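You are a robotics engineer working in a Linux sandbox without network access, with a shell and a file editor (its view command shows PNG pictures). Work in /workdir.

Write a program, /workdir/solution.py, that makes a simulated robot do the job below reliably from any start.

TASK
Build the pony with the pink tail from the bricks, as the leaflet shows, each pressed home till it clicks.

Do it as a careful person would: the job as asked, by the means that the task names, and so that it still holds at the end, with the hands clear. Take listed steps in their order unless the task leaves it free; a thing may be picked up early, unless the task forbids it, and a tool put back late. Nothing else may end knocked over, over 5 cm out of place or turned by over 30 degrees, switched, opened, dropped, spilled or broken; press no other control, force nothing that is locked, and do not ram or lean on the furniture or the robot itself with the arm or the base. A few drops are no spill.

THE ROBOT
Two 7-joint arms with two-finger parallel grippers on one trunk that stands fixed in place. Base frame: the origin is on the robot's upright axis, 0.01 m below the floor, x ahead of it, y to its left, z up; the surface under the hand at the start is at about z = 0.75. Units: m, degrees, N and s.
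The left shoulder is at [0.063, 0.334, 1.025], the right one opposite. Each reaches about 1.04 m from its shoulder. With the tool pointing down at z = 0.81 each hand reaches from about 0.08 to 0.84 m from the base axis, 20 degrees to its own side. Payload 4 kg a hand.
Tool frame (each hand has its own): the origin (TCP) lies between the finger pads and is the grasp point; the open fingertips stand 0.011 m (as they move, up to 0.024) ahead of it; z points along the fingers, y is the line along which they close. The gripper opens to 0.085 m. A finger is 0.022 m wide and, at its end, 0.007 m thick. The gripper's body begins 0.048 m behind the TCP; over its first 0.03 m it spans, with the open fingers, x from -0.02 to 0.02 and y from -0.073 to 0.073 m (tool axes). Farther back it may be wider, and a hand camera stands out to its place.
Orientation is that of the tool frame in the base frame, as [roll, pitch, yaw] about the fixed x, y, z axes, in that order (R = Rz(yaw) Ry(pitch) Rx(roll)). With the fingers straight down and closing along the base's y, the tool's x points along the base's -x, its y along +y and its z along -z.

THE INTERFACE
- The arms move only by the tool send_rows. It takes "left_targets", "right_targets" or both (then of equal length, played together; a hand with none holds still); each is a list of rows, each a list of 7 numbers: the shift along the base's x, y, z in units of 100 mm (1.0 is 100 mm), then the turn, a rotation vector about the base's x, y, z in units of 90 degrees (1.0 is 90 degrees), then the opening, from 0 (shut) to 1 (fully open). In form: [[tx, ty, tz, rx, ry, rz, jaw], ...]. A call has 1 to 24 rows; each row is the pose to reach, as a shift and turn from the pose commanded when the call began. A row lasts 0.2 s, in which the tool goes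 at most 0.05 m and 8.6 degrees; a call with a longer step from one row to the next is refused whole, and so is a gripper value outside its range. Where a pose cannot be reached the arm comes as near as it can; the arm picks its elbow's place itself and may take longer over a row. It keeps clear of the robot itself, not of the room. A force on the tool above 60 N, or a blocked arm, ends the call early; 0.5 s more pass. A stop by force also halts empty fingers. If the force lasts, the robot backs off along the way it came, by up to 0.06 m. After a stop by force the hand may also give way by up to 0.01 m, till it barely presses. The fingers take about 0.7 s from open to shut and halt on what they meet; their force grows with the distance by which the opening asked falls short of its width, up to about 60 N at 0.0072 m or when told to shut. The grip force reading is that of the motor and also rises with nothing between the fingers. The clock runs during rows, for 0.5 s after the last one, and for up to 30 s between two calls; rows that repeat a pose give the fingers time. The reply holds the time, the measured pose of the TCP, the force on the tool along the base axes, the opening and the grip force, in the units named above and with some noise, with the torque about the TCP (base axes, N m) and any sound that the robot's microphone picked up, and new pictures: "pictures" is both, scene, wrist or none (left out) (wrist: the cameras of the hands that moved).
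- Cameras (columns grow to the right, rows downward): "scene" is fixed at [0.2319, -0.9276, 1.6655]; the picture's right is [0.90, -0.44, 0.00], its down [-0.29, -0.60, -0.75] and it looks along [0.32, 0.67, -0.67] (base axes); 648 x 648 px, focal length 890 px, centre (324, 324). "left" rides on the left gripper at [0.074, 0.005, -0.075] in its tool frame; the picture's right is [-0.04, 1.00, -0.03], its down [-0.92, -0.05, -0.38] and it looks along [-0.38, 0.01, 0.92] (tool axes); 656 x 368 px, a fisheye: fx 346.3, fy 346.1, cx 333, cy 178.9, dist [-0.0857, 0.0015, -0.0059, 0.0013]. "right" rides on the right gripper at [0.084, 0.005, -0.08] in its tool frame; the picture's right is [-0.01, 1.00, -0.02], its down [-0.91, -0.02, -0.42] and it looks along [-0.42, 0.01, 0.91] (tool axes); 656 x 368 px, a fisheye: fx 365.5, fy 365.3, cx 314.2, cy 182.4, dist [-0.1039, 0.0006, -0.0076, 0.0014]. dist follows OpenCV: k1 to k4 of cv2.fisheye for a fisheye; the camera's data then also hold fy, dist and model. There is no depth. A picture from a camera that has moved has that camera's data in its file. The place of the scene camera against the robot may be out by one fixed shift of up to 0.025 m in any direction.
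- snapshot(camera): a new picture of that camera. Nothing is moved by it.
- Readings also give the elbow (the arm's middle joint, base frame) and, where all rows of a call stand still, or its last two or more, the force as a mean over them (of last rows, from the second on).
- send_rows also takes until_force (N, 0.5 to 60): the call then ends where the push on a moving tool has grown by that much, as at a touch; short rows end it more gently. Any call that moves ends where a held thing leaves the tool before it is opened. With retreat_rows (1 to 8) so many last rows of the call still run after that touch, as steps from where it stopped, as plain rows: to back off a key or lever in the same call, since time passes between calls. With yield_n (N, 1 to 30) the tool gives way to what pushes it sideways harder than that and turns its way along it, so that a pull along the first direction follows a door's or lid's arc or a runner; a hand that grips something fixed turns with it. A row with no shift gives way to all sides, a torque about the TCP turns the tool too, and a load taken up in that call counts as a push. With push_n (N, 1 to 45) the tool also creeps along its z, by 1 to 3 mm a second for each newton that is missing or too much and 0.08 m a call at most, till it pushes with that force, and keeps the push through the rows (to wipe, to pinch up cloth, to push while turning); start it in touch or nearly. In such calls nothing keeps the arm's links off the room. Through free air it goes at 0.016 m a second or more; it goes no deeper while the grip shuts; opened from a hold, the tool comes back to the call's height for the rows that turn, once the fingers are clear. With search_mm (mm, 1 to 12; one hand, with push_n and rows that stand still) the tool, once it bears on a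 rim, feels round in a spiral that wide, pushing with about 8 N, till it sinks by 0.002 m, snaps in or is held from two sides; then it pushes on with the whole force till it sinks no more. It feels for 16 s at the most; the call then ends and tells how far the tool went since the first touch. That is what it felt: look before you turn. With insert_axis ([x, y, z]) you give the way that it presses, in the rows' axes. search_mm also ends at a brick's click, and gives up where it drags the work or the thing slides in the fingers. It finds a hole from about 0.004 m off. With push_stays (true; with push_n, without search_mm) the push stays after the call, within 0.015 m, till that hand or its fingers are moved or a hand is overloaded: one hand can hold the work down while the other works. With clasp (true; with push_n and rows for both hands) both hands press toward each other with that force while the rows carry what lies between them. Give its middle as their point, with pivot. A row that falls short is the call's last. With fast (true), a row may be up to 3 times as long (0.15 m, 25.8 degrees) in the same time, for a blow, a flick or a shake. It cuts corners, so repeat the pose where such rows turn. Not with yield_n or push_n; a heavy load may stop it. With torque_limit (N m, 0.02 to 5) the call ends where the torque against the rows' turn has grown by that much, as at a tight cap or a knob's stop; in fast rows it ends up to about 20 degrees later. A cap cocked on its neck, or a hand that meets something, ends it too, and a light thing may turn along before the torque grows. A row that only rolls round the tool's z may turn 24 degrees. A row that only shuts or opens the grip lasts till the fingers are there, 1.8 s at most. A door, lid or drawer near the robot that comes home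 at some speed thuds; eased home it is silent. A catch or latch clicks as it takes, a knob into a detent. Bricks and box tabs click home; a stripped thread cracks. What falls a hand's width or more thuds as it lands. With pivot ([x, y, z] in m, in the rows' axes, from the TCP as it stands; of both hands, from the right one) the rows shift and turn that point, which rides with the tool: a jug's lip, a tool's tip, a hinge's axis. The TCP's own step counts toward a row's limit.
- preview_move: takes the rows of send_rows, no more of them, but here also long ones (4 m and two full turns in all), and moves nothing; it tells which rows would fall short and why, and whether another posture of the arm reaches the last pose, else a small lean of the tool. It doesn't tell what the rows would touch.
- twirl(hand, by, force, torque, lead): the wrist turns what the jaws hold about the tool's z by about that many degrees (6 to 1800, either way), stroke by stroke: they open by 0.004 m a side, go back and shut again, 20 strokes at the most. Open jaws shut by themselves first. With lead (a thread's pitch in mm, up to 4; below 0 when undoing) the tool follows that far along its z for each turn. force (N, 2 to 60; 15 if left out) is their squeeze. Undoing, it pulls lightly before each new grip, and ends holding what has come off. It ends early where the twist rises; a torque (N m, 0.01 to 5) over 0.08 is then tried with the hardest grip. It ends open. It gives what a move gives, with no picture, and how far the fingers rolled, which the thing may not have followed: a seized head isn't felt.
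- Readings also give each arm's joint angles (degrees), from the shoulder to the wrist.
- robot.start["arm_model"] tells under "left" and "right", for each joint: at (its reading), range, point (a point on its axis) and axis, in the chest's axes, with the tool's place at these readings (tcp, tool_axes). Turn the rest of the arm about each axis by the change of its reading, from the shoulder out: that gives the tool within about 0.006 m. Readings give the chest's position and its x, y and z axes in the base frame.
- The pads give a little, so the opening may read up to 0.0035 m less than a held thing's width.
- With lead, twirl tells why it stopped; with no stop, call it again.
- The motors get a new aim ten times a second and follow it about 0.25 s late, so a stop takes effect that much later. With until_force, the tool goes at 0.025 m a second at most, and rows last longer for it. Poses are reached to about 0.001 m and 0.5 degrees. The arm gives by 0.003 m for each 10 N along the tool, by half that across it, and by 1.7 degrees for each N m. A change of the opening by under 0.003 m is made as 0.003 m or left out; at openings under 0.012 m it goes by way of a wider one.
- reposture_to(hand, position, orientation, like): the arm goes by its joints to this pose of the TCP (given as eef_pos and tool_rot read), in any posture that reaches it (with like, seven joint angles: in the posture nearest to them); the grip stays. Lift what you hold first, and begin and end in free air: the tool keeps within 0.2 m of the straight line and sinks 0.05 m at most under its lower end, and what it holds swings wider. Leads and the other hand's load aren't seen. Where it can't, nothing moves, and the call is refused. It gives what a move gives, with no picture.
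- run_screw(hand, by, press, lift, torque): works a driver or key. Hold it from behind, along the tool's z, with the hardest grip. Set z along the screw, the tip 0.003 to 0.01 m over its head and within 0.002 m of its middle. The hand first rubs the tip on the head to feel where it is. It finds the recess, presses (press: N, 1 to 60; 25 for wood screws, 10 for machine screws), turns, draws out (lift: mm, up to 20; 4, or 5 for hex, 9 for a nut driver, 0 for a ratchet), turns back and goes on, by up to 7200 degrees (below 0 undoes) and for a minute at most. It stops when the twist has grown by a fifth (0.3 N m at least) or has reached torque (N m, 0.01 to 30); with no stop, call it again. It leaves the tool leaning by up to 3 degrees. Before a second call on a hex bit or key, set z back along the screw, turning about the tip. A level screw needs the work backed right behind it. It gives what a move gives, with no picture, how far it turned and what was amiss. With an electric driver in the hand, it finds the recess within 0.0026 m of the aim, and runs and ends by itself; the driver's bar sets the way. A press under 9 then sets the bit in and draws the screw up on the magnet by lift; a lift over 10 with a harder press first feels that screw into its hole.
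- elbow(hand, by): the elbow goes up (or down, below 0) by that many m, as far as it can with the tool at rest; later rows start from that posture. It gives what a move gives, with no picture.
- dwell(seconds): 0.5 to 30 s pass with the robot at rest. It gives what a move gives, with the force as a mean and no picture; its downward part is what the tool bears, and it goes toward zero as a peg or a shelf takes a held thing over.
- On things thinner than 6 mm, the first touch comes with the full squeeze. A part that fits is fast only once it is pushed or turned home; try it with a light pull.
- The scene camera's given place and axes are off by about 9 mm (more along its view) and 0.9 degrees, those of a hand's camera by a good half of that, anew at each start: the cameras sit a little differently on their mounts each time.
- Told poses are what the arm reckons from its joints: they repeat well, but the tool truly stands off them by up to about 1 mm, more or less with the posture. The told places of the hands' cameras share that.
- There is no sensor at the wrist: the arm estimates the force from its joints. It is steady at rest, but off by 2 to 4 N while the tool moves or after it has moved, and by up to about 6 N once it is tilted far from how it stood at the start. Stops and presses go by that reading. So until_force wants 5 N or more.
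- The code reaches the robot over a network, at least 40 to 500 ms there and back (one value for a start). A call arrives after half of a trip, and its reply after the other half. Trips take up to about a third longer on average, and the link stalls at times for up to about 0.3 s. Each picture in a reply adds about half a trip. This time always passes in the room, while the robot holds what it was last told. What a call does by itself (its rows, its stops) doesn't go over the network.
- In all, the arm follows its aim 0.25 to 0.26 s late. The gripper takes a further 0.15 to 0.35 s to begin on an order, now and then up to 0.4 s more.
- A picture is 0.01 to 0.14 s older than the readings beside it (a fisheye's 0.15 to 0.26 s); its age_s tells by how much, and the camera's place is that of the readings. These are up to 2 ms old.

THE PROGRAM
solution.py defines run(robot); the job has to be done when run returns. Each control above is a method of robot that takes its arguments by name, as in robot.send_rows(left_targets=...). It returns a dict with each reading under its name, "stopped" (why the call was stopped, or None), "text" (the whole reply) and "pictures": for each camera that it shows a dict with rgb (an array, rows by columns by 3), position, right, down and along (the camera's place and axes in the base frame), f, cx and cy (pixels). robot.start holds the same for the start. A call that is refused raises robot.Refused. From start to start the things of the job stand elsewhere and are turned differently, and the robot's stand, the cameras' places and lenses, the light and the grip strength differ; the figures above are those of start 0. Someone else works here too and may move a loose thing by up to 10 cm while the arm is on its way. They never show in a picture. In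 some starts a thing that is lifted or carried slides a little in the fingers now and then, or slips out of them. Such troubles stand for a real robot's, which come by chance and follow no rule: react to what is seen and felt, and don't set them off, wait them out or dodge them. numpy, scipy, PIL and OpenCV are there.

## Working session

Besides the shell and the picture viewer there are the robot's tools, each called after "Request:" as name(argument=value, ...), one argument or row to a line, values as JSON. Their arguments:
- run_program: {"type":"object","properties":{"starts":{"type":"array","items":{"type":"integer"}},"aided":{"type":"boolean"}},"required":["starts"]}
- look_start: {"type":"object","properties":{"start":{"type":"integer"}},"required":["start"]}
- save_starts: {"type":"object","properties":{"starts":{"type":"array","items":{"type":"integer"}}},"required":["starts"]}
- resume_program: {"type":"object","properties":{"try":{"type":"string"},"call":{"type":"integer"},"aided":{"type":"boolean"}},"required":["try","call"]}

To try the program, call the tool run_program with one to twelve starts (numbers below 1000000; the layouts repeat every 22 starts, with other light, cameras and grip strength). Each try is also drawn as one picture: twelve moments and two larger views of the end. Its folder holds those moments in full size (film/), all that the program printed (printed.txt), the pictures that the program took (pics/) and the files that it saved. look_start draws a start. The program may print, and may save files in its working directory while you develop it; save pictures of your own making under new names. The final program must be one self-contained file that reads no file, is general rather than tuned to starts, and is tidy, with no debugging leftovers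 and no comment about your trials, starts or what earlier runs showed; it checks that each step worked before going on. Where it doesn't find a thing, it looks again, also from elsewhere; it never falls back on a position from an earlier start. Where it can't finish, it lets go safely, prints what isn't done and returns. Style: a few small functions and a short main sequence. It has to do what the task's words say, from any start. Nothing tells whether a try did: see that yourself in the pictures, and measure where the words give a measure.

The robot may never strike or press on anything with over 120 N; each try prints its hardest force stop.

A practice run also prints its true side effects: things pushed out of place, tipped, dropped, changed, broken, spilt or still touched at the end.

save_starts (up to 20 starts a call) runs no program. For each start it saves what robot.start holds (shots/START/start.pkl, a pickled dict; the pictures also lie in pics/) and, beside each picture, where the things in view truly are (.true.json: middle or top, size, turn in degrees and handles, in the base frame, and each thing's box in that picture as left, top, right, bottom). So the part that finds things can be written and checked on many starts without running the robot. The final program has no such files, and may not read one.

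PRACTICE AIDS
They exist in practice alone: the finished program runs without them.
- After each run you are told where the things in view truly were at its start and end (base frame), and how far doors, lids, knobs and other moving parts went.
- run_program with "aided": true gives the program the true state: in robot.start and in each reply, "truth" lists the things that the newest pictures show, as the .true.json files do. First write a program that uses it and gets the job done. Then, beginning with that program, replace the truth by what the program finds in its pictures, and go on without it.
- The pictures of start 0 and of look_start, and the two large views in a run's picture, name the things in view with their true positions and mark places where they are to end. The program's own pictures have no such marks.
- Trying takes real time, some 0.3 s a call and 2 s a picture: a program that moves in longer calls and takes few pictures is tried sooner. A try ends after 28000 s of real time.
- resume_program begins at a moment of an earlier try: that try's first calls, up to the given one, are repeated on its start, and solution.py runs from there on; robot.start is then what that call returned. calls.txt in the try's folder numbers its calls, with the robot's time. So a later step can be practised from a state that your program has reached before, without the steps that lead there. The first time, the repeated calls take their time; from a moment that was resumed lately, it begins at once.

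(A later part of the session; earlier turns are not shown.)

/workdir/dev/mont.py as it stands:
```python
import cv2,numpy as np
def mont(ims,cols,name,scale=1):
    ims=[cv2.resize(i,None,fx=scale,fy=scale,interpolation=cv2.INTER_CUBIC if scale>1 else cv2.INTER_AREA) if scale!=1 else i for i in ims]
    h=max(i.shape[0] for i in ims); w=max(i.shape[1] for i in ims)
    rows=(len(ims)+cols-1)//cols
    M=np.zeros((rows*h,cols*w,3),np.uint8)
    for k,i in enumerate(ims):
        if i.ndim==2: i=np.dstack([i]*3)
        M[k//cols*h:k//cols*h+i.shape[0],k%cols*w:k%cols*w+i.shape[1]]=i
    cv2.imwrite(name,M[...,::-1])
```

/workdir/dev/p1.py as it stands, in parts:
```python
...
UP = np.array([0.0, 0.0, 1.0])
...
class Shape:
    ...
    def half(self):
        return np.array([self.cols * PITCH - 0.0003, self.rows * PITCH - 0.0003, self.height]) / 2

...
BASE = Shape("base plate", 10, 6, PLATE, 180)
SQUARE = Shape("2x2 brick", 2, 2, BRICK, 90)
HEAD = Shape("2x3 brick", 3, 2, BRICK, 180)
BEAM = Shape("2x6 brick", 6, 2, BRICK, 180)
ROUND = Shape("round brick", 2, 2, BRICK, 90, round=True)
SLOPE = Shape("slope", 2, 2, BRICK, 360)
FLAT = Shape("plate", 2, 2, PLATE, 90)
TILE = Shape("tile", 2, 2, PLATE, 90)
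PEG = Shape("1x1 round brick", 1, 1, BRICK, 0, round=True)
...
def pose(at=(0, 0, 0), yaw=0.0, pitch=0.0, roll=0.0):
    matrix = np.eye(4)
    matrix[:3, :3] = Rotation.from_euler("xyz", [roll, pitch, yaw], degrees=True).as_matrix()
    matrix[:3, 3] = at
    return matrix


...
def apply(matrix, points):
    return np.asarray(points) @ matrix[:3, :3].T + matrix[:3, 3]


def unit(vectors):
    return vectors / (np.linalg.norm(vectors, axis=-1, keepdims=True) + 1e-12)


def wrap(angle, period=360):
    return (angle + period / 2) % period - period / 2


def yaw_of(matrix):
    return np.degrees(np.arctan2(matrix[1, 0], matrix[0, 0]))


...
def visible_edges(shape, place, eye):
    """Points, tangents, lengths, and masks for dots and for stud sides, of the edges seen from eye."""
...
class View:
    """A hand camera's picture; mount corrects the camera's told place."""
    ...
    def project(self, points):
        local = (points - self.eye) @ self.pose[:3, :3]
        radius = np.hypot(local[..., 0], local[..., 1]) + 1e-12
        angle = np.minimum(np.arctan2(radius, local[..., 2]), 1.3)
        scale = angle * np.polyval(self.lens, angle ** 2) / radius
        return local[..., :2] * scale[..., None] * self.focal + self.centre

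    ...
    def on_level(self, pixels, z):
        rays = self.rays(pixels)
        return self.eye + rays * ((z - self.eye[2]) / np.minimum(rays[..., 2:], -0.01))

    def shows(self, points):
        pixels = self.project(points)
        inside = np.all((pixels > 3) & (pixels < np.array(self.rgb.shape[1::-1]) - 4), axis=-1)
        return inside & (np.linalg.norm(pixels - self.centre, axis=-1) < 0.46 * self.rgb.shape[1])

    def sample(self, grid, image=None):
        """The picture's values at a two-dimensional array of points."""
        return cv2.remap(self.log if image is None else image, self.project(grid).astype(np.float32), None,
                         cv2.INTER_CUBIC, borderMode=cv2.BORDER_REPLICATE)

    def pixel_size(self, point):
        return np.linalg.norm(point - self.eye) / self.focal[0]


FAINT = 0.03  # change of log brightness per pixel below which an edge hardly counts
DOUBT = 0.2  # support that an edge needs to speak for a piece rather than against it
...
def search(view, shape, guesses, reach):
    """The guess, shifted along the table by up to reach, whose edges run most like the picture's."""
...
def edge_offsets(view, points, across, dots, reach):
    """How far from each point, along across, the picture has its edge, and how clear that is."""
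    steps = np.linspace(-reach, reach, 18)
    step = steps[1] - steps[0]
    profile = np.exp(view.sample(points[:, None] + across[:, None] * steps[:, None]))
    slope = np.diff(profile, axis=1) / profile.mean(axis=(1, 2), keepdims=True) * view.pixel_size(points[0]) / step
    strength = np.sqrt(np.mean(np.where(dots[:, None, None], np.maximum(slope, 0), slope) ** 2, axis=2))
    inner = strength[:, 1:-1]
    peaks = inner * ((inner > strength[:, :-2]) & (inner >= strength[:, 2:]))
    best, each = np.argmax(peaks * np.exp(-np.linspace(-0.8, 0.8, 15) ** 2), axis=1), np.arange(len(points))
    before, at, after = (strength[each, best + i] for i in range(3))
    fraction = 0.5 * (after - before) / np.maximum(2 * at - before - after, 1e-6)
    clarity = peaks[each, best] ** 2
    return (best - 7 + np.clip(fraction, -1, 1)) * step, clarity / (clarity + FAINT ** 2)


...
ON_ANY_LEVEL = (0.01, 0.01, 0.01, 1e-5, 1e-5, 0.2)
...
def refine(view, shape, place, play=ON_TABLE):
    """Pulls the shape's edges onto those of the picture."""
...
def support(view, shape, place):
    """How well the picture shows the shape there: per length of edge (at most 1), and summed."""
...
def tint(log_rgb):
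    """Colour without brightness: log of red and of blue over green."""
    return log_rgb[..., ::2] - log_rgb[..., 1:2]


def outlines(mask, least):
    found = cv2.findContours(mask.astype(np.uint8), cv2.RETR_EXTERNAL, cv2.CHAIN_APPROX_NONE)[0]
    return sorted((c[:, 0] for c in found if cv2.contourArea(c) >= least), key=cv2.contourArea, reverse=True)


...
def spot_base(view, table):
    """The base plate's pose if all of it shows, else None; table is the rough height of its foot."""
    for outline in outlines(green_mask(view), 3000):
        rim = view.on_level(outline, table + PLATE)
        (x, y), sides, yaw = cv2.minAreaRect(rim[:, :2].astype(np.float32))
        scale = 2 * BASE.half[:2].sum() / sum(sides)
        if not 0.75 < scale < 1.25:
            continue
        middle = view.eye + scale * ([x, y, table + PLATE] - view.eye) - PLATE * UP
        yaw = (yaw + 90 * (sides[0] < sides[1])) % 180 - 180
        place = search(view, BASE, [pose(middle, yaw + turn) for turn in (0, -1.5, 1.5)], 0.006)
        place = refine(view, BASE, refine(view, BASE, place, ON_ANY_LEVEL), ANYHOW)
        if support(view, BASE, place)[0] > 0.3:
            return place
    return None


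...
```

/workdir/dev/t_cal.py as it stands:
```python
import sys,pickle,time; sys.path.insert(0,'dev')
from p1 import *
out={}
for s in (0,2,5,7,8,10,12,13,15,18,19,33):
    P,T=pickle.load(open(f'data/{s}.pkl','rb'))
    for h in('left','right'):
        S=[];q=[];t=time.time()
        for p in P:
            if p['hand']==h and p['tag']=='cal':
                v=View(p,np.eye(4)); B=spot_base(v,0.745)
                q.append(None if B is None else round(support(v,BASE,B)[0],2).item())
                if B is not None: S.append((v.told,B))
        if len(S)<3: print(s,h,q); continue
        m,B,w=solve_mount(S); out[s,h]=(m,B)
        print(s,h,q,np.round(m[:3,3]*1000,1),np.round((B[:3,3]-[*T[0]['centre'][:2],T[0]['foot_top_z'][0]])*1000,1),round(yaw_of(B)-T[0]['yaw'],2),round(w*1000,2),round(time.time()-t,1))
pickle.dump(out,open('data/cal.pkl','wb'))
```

View /workdir/v/a.png

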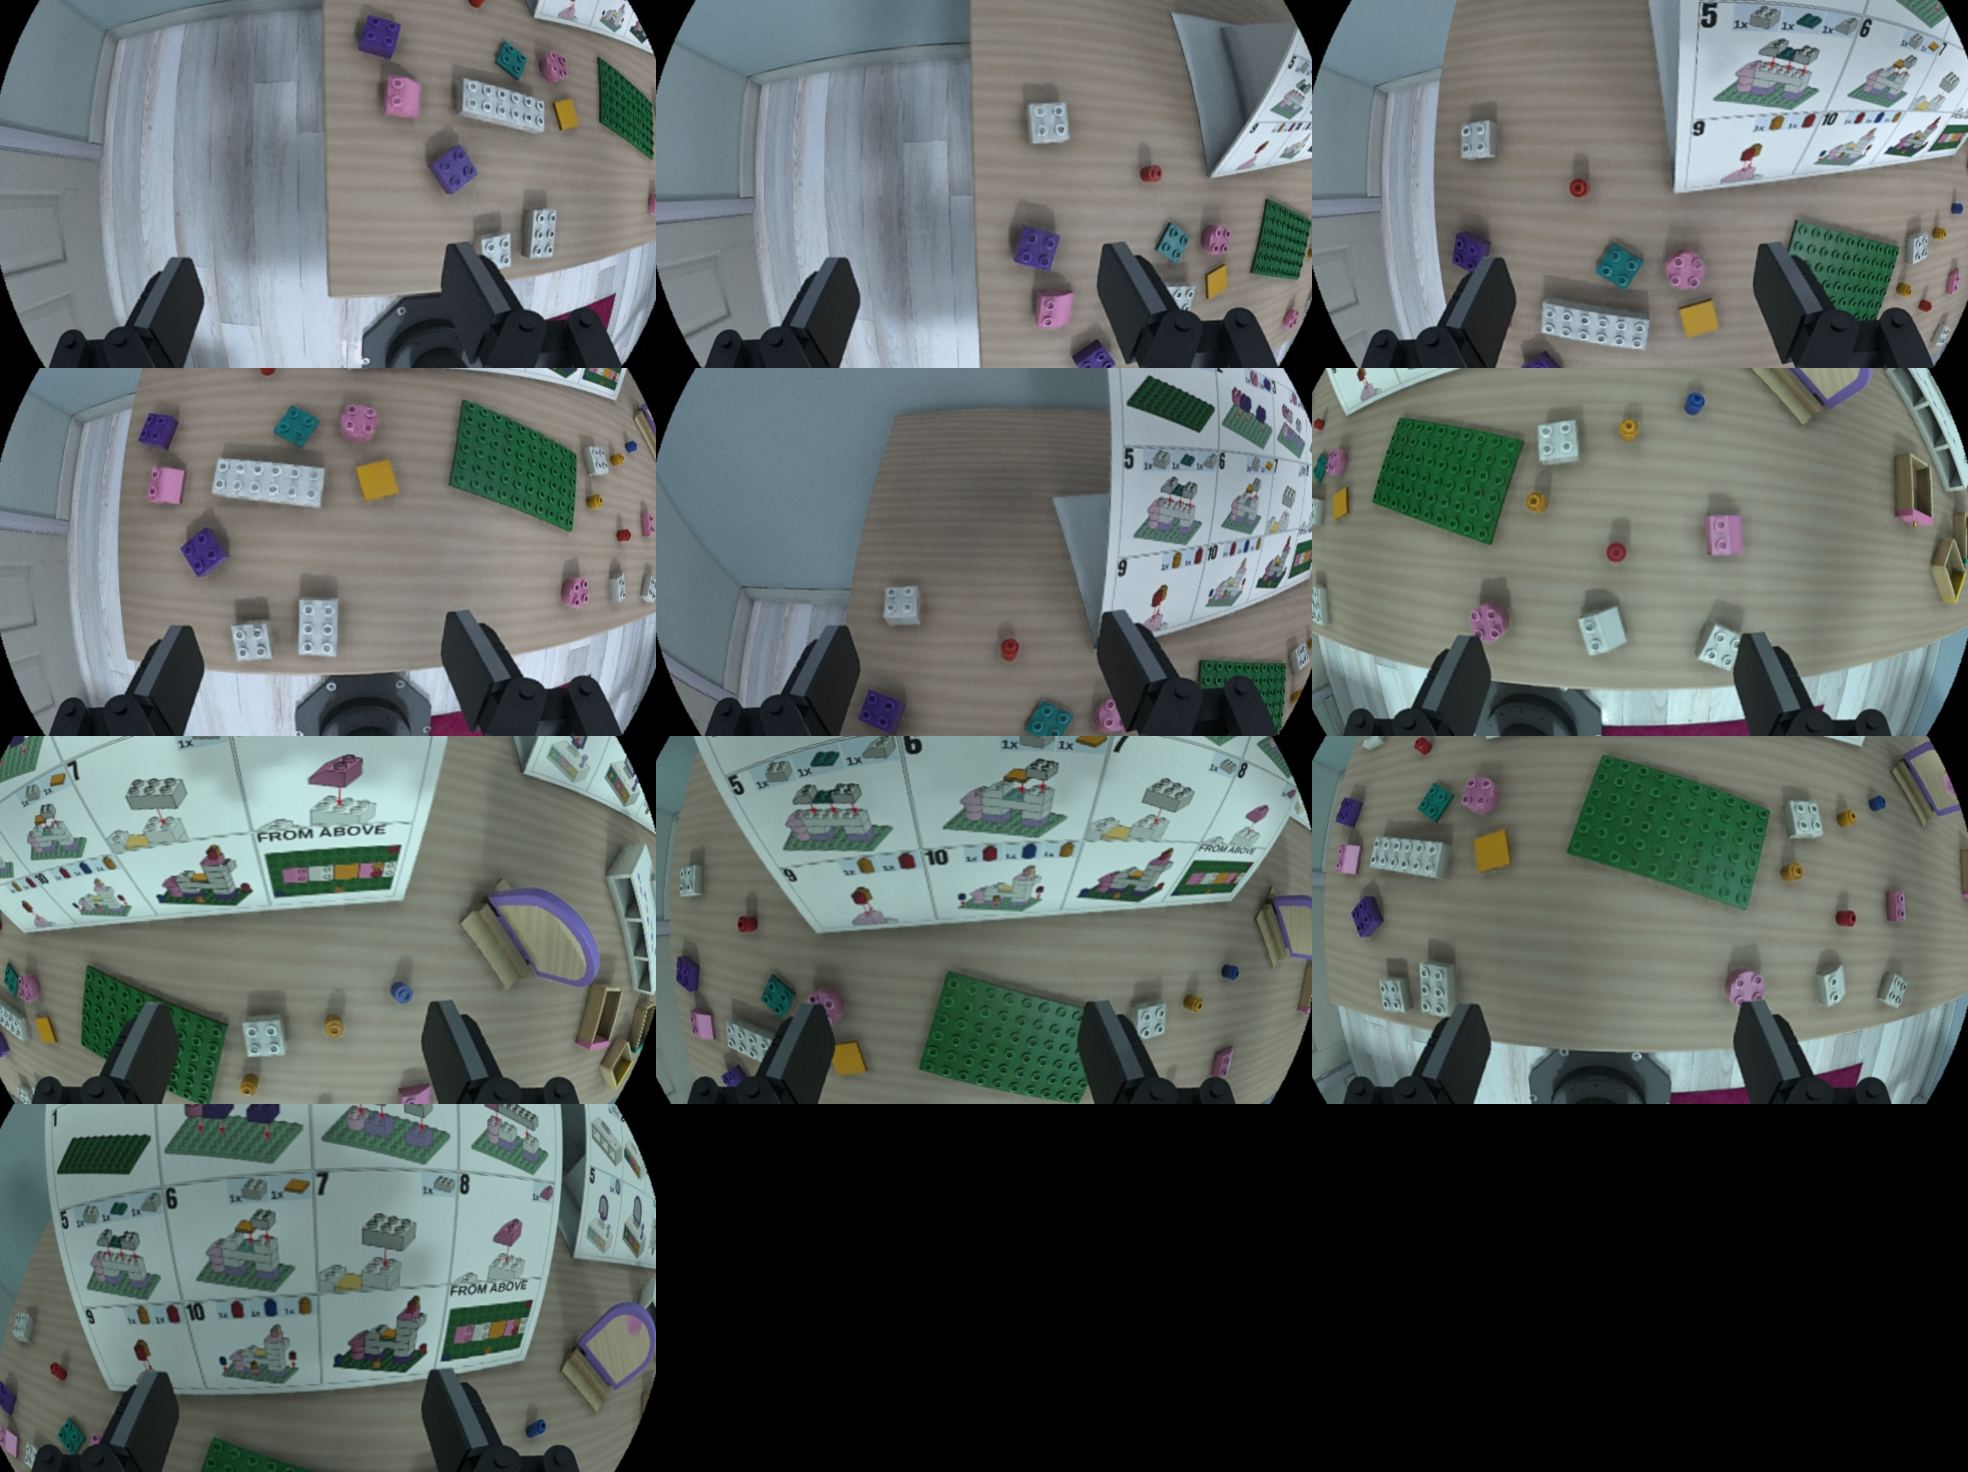

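```bash
cd /workdir && cat > dev/common.py <<'E'
import sys,pickle,time; sys.path.insert(0,'/workdir/dev')
from p1 import *
from mont import mont
CAL=pickle.load(open('/workdir/data/cal.pkl','rb'))
STARTS=(0,2,5,7,8,10,12,13,15,18,19,33)
def kind(t):
    n=t['name']; c=n.split()[0]
    sh=BASE if 'base' in n else ROUND if 'round' in n else BEAM if 'six' in n else HEAD if 'three' in n else SLOPE if 'slope' in n else FLAT if 'plate' in n else TILE if 'tile' in n else SQUARE
    return c,sh
def tpose(t): return pose([*t['centre'][:2],t['foot_top_z'][0]],t['yaw'])
def draw(im,v,sh,pl,col=(255,0,0),k=1,org=(0,0)):
    pts=visible_edges(sh,pl,v.eye)
    for q in (v.project(pts[0][~pts[4]])-org+0.5)*k-0.5:
        x,y=int(round(q[0])),int(round(q[1]))
        if 0<=x<im.shape[1] and 0<=y<im.shape[0]: im[y:y+1+(k>2),x:x+1+(k>2)]=col
def crop(v,sh,pl,r=60,k=3,extra=(),plain=False):
    c=v.project(apply(pl,sh.half[2]*UP)).astype(int); im=cv2.copyMakeBorder(v.rgb,300,300,300,300,0)
    c=np.clip(c,-100,[756,468])
    im=cv2.resize(im[c[1]-r+300:c[1]+r+300,c[0]-r+300:c[0]+r+300],None,fx=k,fy=k,interpolation=cv2.INTER_CUBIC)
    if not plain: draw(im,v,sh,pl,(255,0,0),k,c-r)
    for s,p,col in extra: draw(im,v,s,p,col,k,c-r)
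    return im
E
sed -i 's/if support(view, BASE, place)\[0\] > 0.3:/if support(view, BASE, place)[0] > 0.52:/' dev/p1.py
python dev/t_cal.py | awk '{print $1,$2,$(NF-1)}' | tr '\n' ';'
cat > dev/t_close.py <<'E'
from common import *
ims=[]
for s in STARTS:
    P,T=pickle.load(open(f'data/{s}.pkl','rb'))
    for p in P:
        if not p['tag'].startswith('close') or (s,p['hand']) in ((7,'left'),(5,'left')): continue
        m,B=CAL[s,p['hand']]; v=View(p,m)
        t=min(T,key=lambda t:np.linalg.norm(np.array(t['centre'])-p['tcp']-0.075*p['R'][:,2]))
        c,sh=kind(t); tp=tpose(t); tp[2,3]=B[2,3]
        t0=time.time()
        g=search(v,sh,[pose(tp[:3,3]+[.004,-.003,0],y) for y in range(0,sh.period,10)],0.012); t1=time.time()
        f=refine(v,sh,g); t2=time.time(); f2=refine(v,sh,f,ON_ANY_LEVEL)
        print(s,p['hand'][0],c,sh.name,np.round((f-tp)[:2,3]*1000,1),round(wrap(yaw_of(f)-t['yaw'],sh.period),1),np.round(support(v,sh,f),2),'dz',round((f2-f)[2,3]*1000,1),round(t1-t0,2),round(t2-t1,3))
        if sh in(SLOPE,ROUND,TILE,FLAT): ims.append(crop(v,sh,f,55,3))
mont(ims[:15],5,'v/a.png')
E
python dev/t_close.py
```

```text
0 left 0.31;0 right 0.31;2 left 0.92;2 right 0.6;5 left 16.19;5 right 1.42;7 left None,;7 right 0.63;8 left 0.53;8 right 0.54;10 left 0.81;10 right 0.65;12 left 0.76;12 right 0.34;13 left 0.63;13 right 0.63;15 left 0.51;15 right 0.39;18 left 0.41;18 right 0.49;19 left 0.8;19 right 0.77;33 left 1.28;33 right 0.41;0 l pink round brick [0.4 1. ] 0.1 [0.76 0.23] dz -0.7 0.03 0.005
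0 l white 2x6 brick [-0.2 -0.5] 0.1 [0.8  0.64] dz -0.2 0.08 0.009
0 l teal plate [ 0.3 -0.5] 0.2 [0.81 0.25] dz -1.2 0.03 0.005
0 l yellow tile [-0.2  0.1] -0.4 [0.84 0.11] dz -2.1 0.02 0.003
0 r pink round brick [ 0.5 -0.5] -0.3 [0.79 0.23] dz -1.1 0.02 0.005
0 r white 2x2 brick [ 0.3 -0.4] 0.2 [0.83 0.27] dz -0.6 0.03 0.005
0 r pink slope [-0.  -0.2] -179.7 [0.77 0.2 ] dz 1.4 0.07 0.004
0 r white slope [ 0.3 -0.3] -179.5 [0.76 0.19] dz -0.9 0.07 0.005
2 l white 2x2 brick [-0.2 -0.9] 0.9 [0.73 0.23] dz -1.0 0.02 0.005
2 l white 2x6 brick [ 0.1 -0.4] 0.3 [0.78 0.62] dz -0.2 0.07 0.009
2 l pink slope [0.4 0.3] -179.6 [0.63 0.15] dz -0.9 0.07 0.004
2 l teal plate [ 0.7 -0. ] 0.3 [0.79 0.24] dz -2.8 0.02 0.005
2 r pink round brick [ 0.5 -1.1] 0.5 [0.65 0.18] dz -0.8 0.02 0.005
2 r white 2x2 brick [-0.3 -0.9] -0.4 [0.67 0.2 ] dz -1.7 0.02 0.005
2 r pink round brick [-0.4 -0.7] 0.1 [0.73 0.21] dz -1.2 0.02 0.005
2 r white slope [ 0.7 -0.4] -179.8 [0.67 0.16] dz 0.4 0.07 0.004
5 r purple 2x2 brick [0.9 1.3] -0.4 [0.71 0.22] dz -2.7 0.02 0.005
5 r pink round brick [0.8 1.1] -1.0 [0.8  0.24] dz -1.3 0.02 0.005
5 r white 2x2 brick [1.2 1. ] -0.8 [0.73 0.23] dz -0.6 0.02 0.005
5 r white slope [0.3 0.8] 179.9 [0.7  0.17] dz 0.3 0.06 0.005
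7 r purple 2x2 brick [-0.1  0.4] -0.6 [0.69 0.21] dz -0.7 0.02 0.005
7 r white 2x2 brick [-0.5  0.5] 0.1 [0.78 0.25] dz -1.1 0.02 0.005
7 r white slope [0.1 0.3] -179.6 [0.71 0.18] dz 0.3 0.07 0.004
7 r white 2x2 brick [ 0.1 -0.4] -0.1 [0.73 0.23] dz -0.8 0.02 0.005
8 l purple 2x2 brick [-0.8 -0. ] -0.3 [0.85 0.24] dz -1.5 0.02 0.004
8 l white 2x2 brick [-0.7  0.3] -0.3 [0.82 0.22] dz -0.2 0.02 0.005
8 l white 2x6 brick [-0.2  0.8] 0.4 [0.82 0.58] dz 0.1 0.06 0.008
8 l teal plate [-0.4  0.7] 0.1 [0.81 0.22] dz -1.3 0.02 0.005
8 r purple 2x2 brick [ 1.2 -1. ] 0.4 [0.75 0.24] dz -2.4 0.02 0.005
8 r pink round brick [ 0.5 -0.6] 0.5 [0.74 0.21] dz -2.7 0.02 0.005
8 r pink round brick [ 0.6 -1.2] 0.4 [0.77 0.23] dz -1.2 0.02 0.005
8 r pink slope [ 0.8 -1.1] -179.7 [0.69 0.17] dz 0.8 0.07 0.004
10 l purple 2x2 brick [ 0.7 -0.6] 0.3 [0.82 0.27] dz -3.5 0.02 0.005
10 l white 2x6 brick [-0.5 -0.6] -0.4 [0.84 0.68] dz 0.2 0.06 0.009
10 l white slope [ 0.7 -0.4] 179.8 [0.76 0.2 ] dz 1.6 0.07 0.004
10 l teal plate [ 0.2 -0.6] 0.2 [0.81 0.25] dz -1.1 0.02 0.005
10 r pink round brick [-1.2  0.2] -0.1 [0.77 0.22] dz -0.4 0.02 0.005
10 r pink slope [-0.3 -0.1] -180.0 [0.74 0.19] dz 1.3 0.07 0.004
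10 r white 2x2 brick [-0.6  0.8] 0.2 [0.79 0.25] dz -0.1 0.02 0.005
10 r white 2x3 brick [-0.3  0.6] -0.5 [0.8  0.31] dz -0.1 0.05 0.005
12 l white 2x6 brick [-0.4  0.1] 0.4 [0.81 0.58] dz 0.0 0.06 0.008
12 l teal plate [-0.  -0.3] 0.5 [0.8  0.24] dz -1.8 0.02 0.005
12 l white 2x2 brick [-0.8  0.1] 0.5 [0.82 0.27] dz -0.3 0.02 0.005
12 l white 2x2 brick [-0.1 -0.3] -0.8 [0.84 0.28] dz 0.1 0.02 0.005
12 r purple 2x2 brick [ 0.4 -0.5] -0.3 [0.74 0.23] dz -2.1 0.02 0.005
12 r pink round brick [0.  0.2] 0.5 [0.81 0.24] dz -0.9 0.02 0.005
12 r white 2x2 brick [-0.4 -0.9] 0.1 [0.83 0.27] dz -0.6 0.02 0.005
12 r pink round brick [-0.3  0.4] 0.1 [0.82 0.21] dz -0.8 0.02 0.005
13 l white 2x2 brick [-0.5 -0.3] 0.5 [0.78 0.25] dz -0.1 0.02 0.005
13 l white 2x2 brick [-0.9 -0.1] 1.0 [0.8  0.26] dz 0.3 0.02 0.005
13 l white 2x6 brick [-0.4  0.4] 0.5 [0.77 0.61] dz 0.3 0.06 0.009
13 l pink slope [-0.2  0.7] -179.1 [0.62 0.14] dz 0.1 0.06 0.004
13 r purple 2x2 brick [-1.8 -1. ] 0.4 [0.76 0.24] dz -2.3 0.02 0.005
13 r pink round brick [-2.  -0.8] 0.6 [0.63 0.17] dz -0.5 0.02 0.005
13 r pink round brick [-2.  -0.7] 0.1 [0.62 0.17] dz -2.4 0.02 0.005
13 r white 2x2 brick [-2.2 -0.6] 0.7 [0.78 0.25] dz -1.3 0.02 0.005
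15 l white 2x6 brick [-0.6 -0.4] 0.1 [0.81 0.65] dz 0.5 0.06 0.009
15 l pink slope [-0.4  0.1] -179.7 [0.72 0.18] dz 0.9 0.06 0.004
15 l white slope [-1.2 -0.1] -179.6 [0.79 0.21] dz 0.3 0.07 0.004
15 r purple 2x2 brick [-0.  -1.3] -0.0 [0.72 0.23] dz -1.0 0.02 0.005
15 r pink round brick [-0.7 -1.5] -0.0 [0.84 0.25] dz -0.6 0.02 0.005
15 r white 2x2 brick [-0.  -0.5] -0.1 [0.83 0.27] dz -1.0 0.02 0.005
15 r white 2x2 brick [-0.6 -0.6] -0.1 [0.78 0.25] dz -1.6 0.02 0.005
18 l white 2x2 brick [-0.6 -1.1] 0.2 [0.87 0.29] dz 0.1 0.02 0.005
18 l white 2x6 brick [-0.8 -0.2] 0.2 [0.86 0.72] dz -0.1 0.06 0.009
18 l white slope [ 0.  -0.2] 180.0 [0.84 0.22] dz 0.3 0.07 0.005
18 l white 2x2 brick [-0.8 -0.2] 0.1 [0.85 0.28] dz -0.7 0.02 0.005
18 r purple 2x2 brick [-0.3  1.1] 0.1 [0.7  0.22] dz -1.4 0.02 0.005
18 r purple 2x2 brick [0.1 1. ] 0.4 [0.76 0.24] dz -1.3 0.02 0.005
18 r white 2x2 brick [0.1 1. ] -0.0 [0.82 0.27] dz -1.1 0.02 0.005
18 r pink slope [-0.   0.7] -180.0 [0.7  0.17] dz 1.6 0.07 0.004
19 l purple 2x2 brick [-0.2  1.3] -0.3 [0.82 0.27] dz -1.6 0.02 0.005
19 l white 2x6 brick [0.7 0.3] 0.2 [0.72 0.49] dz 0.0 0.06 0.008
19 l pink slope [0.9 0.1] -179.3 [0.72 0.19] dz 1.8 0.07 0.005
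19 r white 2x2 brick [-0.9  0.5] -0.2 [0.76 0.24] dz 0.5 0.02 0.005
19 r white 2x2 brick [-0.7  0.8] 0.3 [0.81 0.26] dz 0.3 0.02 0.005
19 r pink round brick [-0.3  1.1] 0.3 [0.74 0.22] dz 0.3 0.02 0.005
19 r white slope [-0.7  0.9] 180.0 [0.75 0.19] dz -0.5 0.07 0.005
33 l purple 2x2 brick [ 0.2 -0.6] 0.4 [0.79 0.25] dz -1.8 0.02 0.005
33 l pink round brick [ 0.5 -1. ] -0.3 [0.84 0.25] dz -1.3 0.02 0.005
33 l white 2x6 brick [ 0.4 -0.6] 0.1 [0.85 0.7 ] dz 0.2 0.06 0.009
33 l white slope [ 0.8 -0.2] -179.8 [0.65 0.18] dz 0.1 0.07 0.005
33 r white 2x2 brick [ 0.2 -0.3] -0.3 [0.83 0.27] dz -0.2 0.02 0.005
33 r pink round brick [ 0.2 -0.5] 0.4 [0.83 0.25] dz -0.6 0.02 0.005
33 r pink slope [-0.  -0.2] -179.4 [0.75 0.19] dz 0.3 0.07 0.004
33 r white 2x2 brick [0.  0.5] -0.2 [0.79 0.25] dz -0.3 0.02 0.005
```

View /workdir/v/a.png

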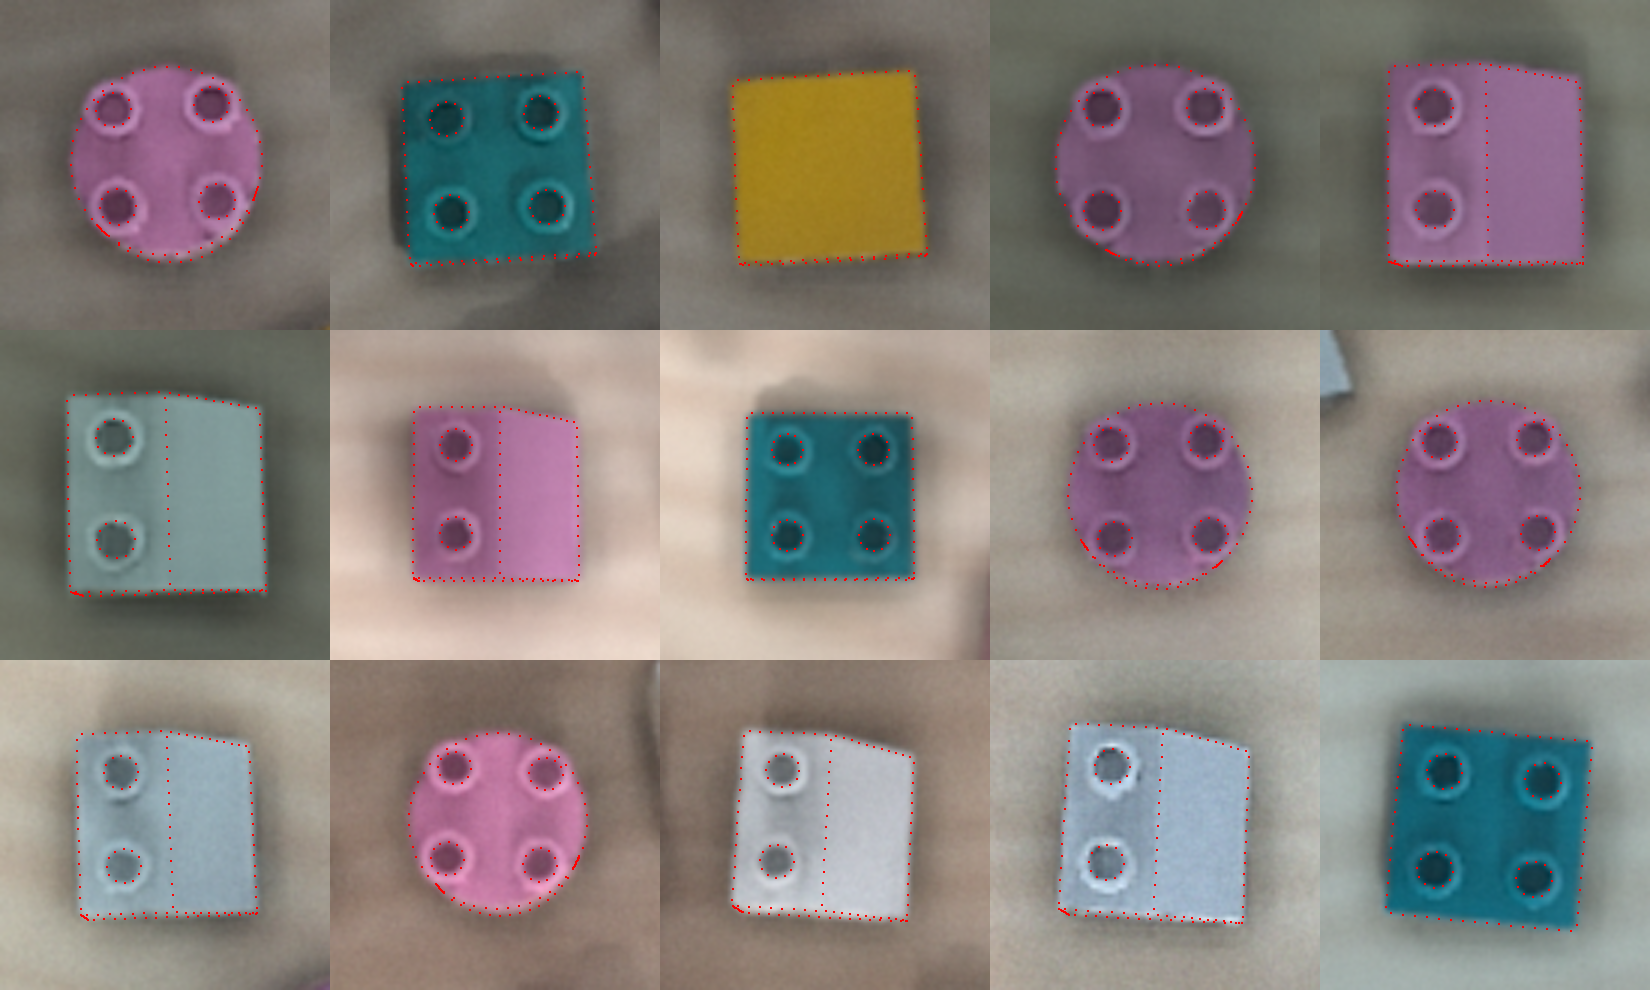

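```bash
cd /workdir
sed -i "s/^def tpose(t): .*/def tpose(t): return pose([*t['centre'][:2],t['foot_top_z'][0]],t['yaw']+180*('slope' in t['name']))/" dev/common.py
python - <<'E'
import re
s=open('dev/p1.py').read()
s=s.replace("""    profile = np.exp(view.sample(points[:, None] + across[:, None] * steps[:, None]))
    slope = np.diff(profile, axis=1) / profile.mean(axis=(1, 2), keepdims=True) * view.pixel_size(points[0]) / step
""","""    light = np.exp(GAMMA * view.sample(points[:, None] + across[:, None] * steps[:, None]))
    slope = np.diff(light, axis=1) / light.mean(axis=(1, 2), keepdims=True) * view.pixel_size(points[0]) / step / GAMMA
""")
s=s.replace("FAINT = 0.03 ","GAMMA = 2.2\nFAINT = 0.03 ")
open('dev/p1.py','w').write(s)
E
cat > dev/t_close.py <<'E'
from common import *
import p1
from collections import defaultdict
L=[]
for s in STARTS:
    P,T=pickle.load(open(f'data/{s}.pkl','rb'))
    for p in P:
        if not p['tag'].startswith('close') or (s,p['hand']) in ((7,'left'),(5,'left')): continue
        m,B=CAL[s,p['hand']]; v=View(p,m)
        t=min(T,key=lambda t:np.linalg.norm(np.array(t['centre'])-p['tcp']-0.075*p['R'][:,2]))
        c,sh=kind(t); tp=tpose(t); tp[2,3]=B[2,3]
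        L.append((v,c,sh,refine(v,sh,search(v,sh,[tp],0.006))))
for g in (1,1.6,2.2,3):
    p1.GAMMA=g; D=defaultdict(list)
    for v,c,sh,f in L: D[c+' '+sh.name].append((refine(v,sh,f,ON_ANY_LEVEL)-f)[2,3]*1000)
    print(g,' | '.join(f'{k} {np.mean(d):.1f}±{np.std(d):.1f}' for k,d in D.items()))
E
python dev/t_close.py
```

```text
1 pink round brick -1.0±0.6 | white 2x6 brick 0.1±0.2 | teal plate -1.8±0.9 | yellow tile -1.9±0.0 | white 2x2 brick -0.5±0.5 | pink slope 0.9±0.8 | white slope 0.4±0.7 | purple 2x2 brick -1.8±0.9 | white 2x3 brick 0.1±0.0
1.6 pink round brick -1.2±0.7 | white 2x6 brick -0.1±0.2 | teal plate 0.5±0.7 | yellow tile -2.4±0.0 | white 2x2 brick -1.0±0.5 | pink slope 0.5±0.7 | white slope -0.4±0.7 | purple 2x2 brick -1.1±0.7 | white 2x3 brick -0.4±0.0
2.2 pink round brick -1.4±0.7 | white 2x6 brick -0.3±0.2 | teal plate 1.6±0.7 | yellow tile -3.3±0.0 | white 2x2 brick -1.5±0.5 | pink slope -0.0±0.7 | white slope -0.9±0.7 | purple 2x2 brick -0.5±0.6 | white 2x3 brick -0.8±0.0
3 pink round brick -1.9±0.8 | white 2x6 brick -0.6±0.3 | teal plate 2.4±0.8 | yellow tile -4.5±0.0 | white 2x2 brick -2.2±0.6 | pink slope -0.6±0.7 | white slope -1.9±0.8 | purple 2x2 brick 0.4±0.4 | white 2x3 brick -1.3±0.0
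```

```bash
cd /workdir && sed -i 's/^GAMMA = 2.2/GAMMA = 1.5/; s/PITCH - 0.0003/PITCH - 0.0005/g' dev/p1.py && cat > dev/t_peg.py <<'E'
from common import *
ims=[]
for s in (0,10,15,18,19):
    P,T=pickle.load(open(f'data/{s}.pkl','rb'))
    for p in P:
        if p['tag'][:3] not in('cal','clo'): continue
        m,B=CAL[s,p['hand']]; v=View(p,m)
        r,b=np.moveaxis(tint(v.log),2,0)
        for o in outlines(((r>0.7)&(b<0.2))|((b<-0.7)&(r>0.1))|((r<-0.4)&(b>0.45)),300):
            if cv2.contourArea(o)>2500: continue
            c=v.on_level(o.mean(0),B[2,3]+0.011)-0.011*UP
            if np.linalg.norm(c-v.eye)>0.2 or not v.shows(c): continue
            f=refine(v,PEG,search(v,PEG,[pose(c)],0.008))
            sp=support(v,PEG,f)
            if sp[0]>0.4 and unit(v.eye-c)[2]<0.85: ims.append((np.linalg.norm(c-v.eye),crop(v,PEG,f,32,5),sp))
ims.sort(key=lambda a:a[0]); print([np.round(i[2],2) for i in ims[:12]])
mont([i[1] for i in ims[:12]],6,'v/a.png')
E
python dev/t_peg.py
```

```text
[]Traceback (most recent call last):
  File "/workdir/dev/t_peg.py", line 17, in <module>
    mont([i[1] for i in ims[:12]],6,'v/a.png')
    ~~~~^^^^^^^^^^^^^^^^^^^^^^^^^^^^^^^^^^^^^^
  File "/workdir/dev/mont.py", line 4, in mont
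    h=max(i.shape[0] for i in ims); w=max(i.shape[1] for i in ims)
ValueError: max() iterable argument is empty
```

View /workdir/v/a.png

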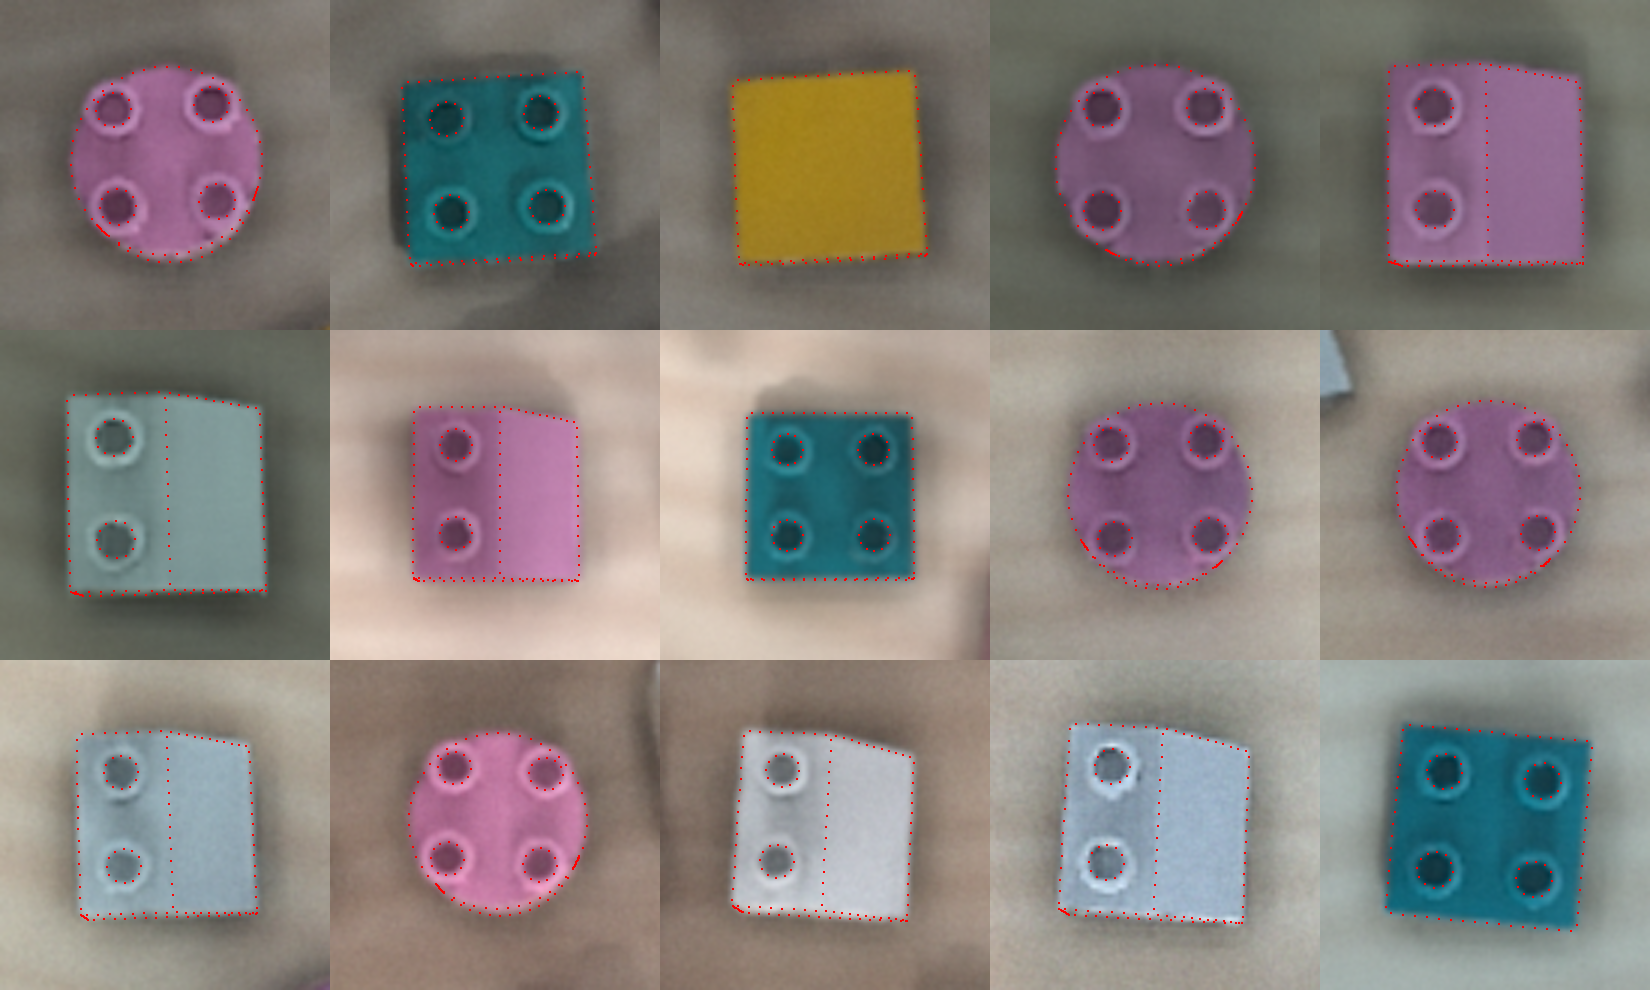

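```bash
cd /workdir && sed -i 's/>0.2 or not/>0.27 or not/; s/sp\[0\]>0.4 and unit(v.eye-c)\[2\]<0.85/sp[0]>0.2 and unit(v.eye-c)[2]<0.93/; s/for s in (0,10,15,18,19)/for s in (0,2,8,10,12,15,18,19,33)/' dev/t_peg.py && python dev/t_peg.py
```

```text
[array([0.66, 0.08]), array([0.79, 0.1 ]), array([0.83, 0.11]), array([0.8, 0.1]), array([0.26, 0.01]), array([0.77, 0.1 ]), array([0.85, 0.11]), array([0.77, 0.1 ]), array([0.83, 0.11]), array([0.76, 0.1 ]), array([0.8, 0.1]), array([0.76, 0.1 ])]
```

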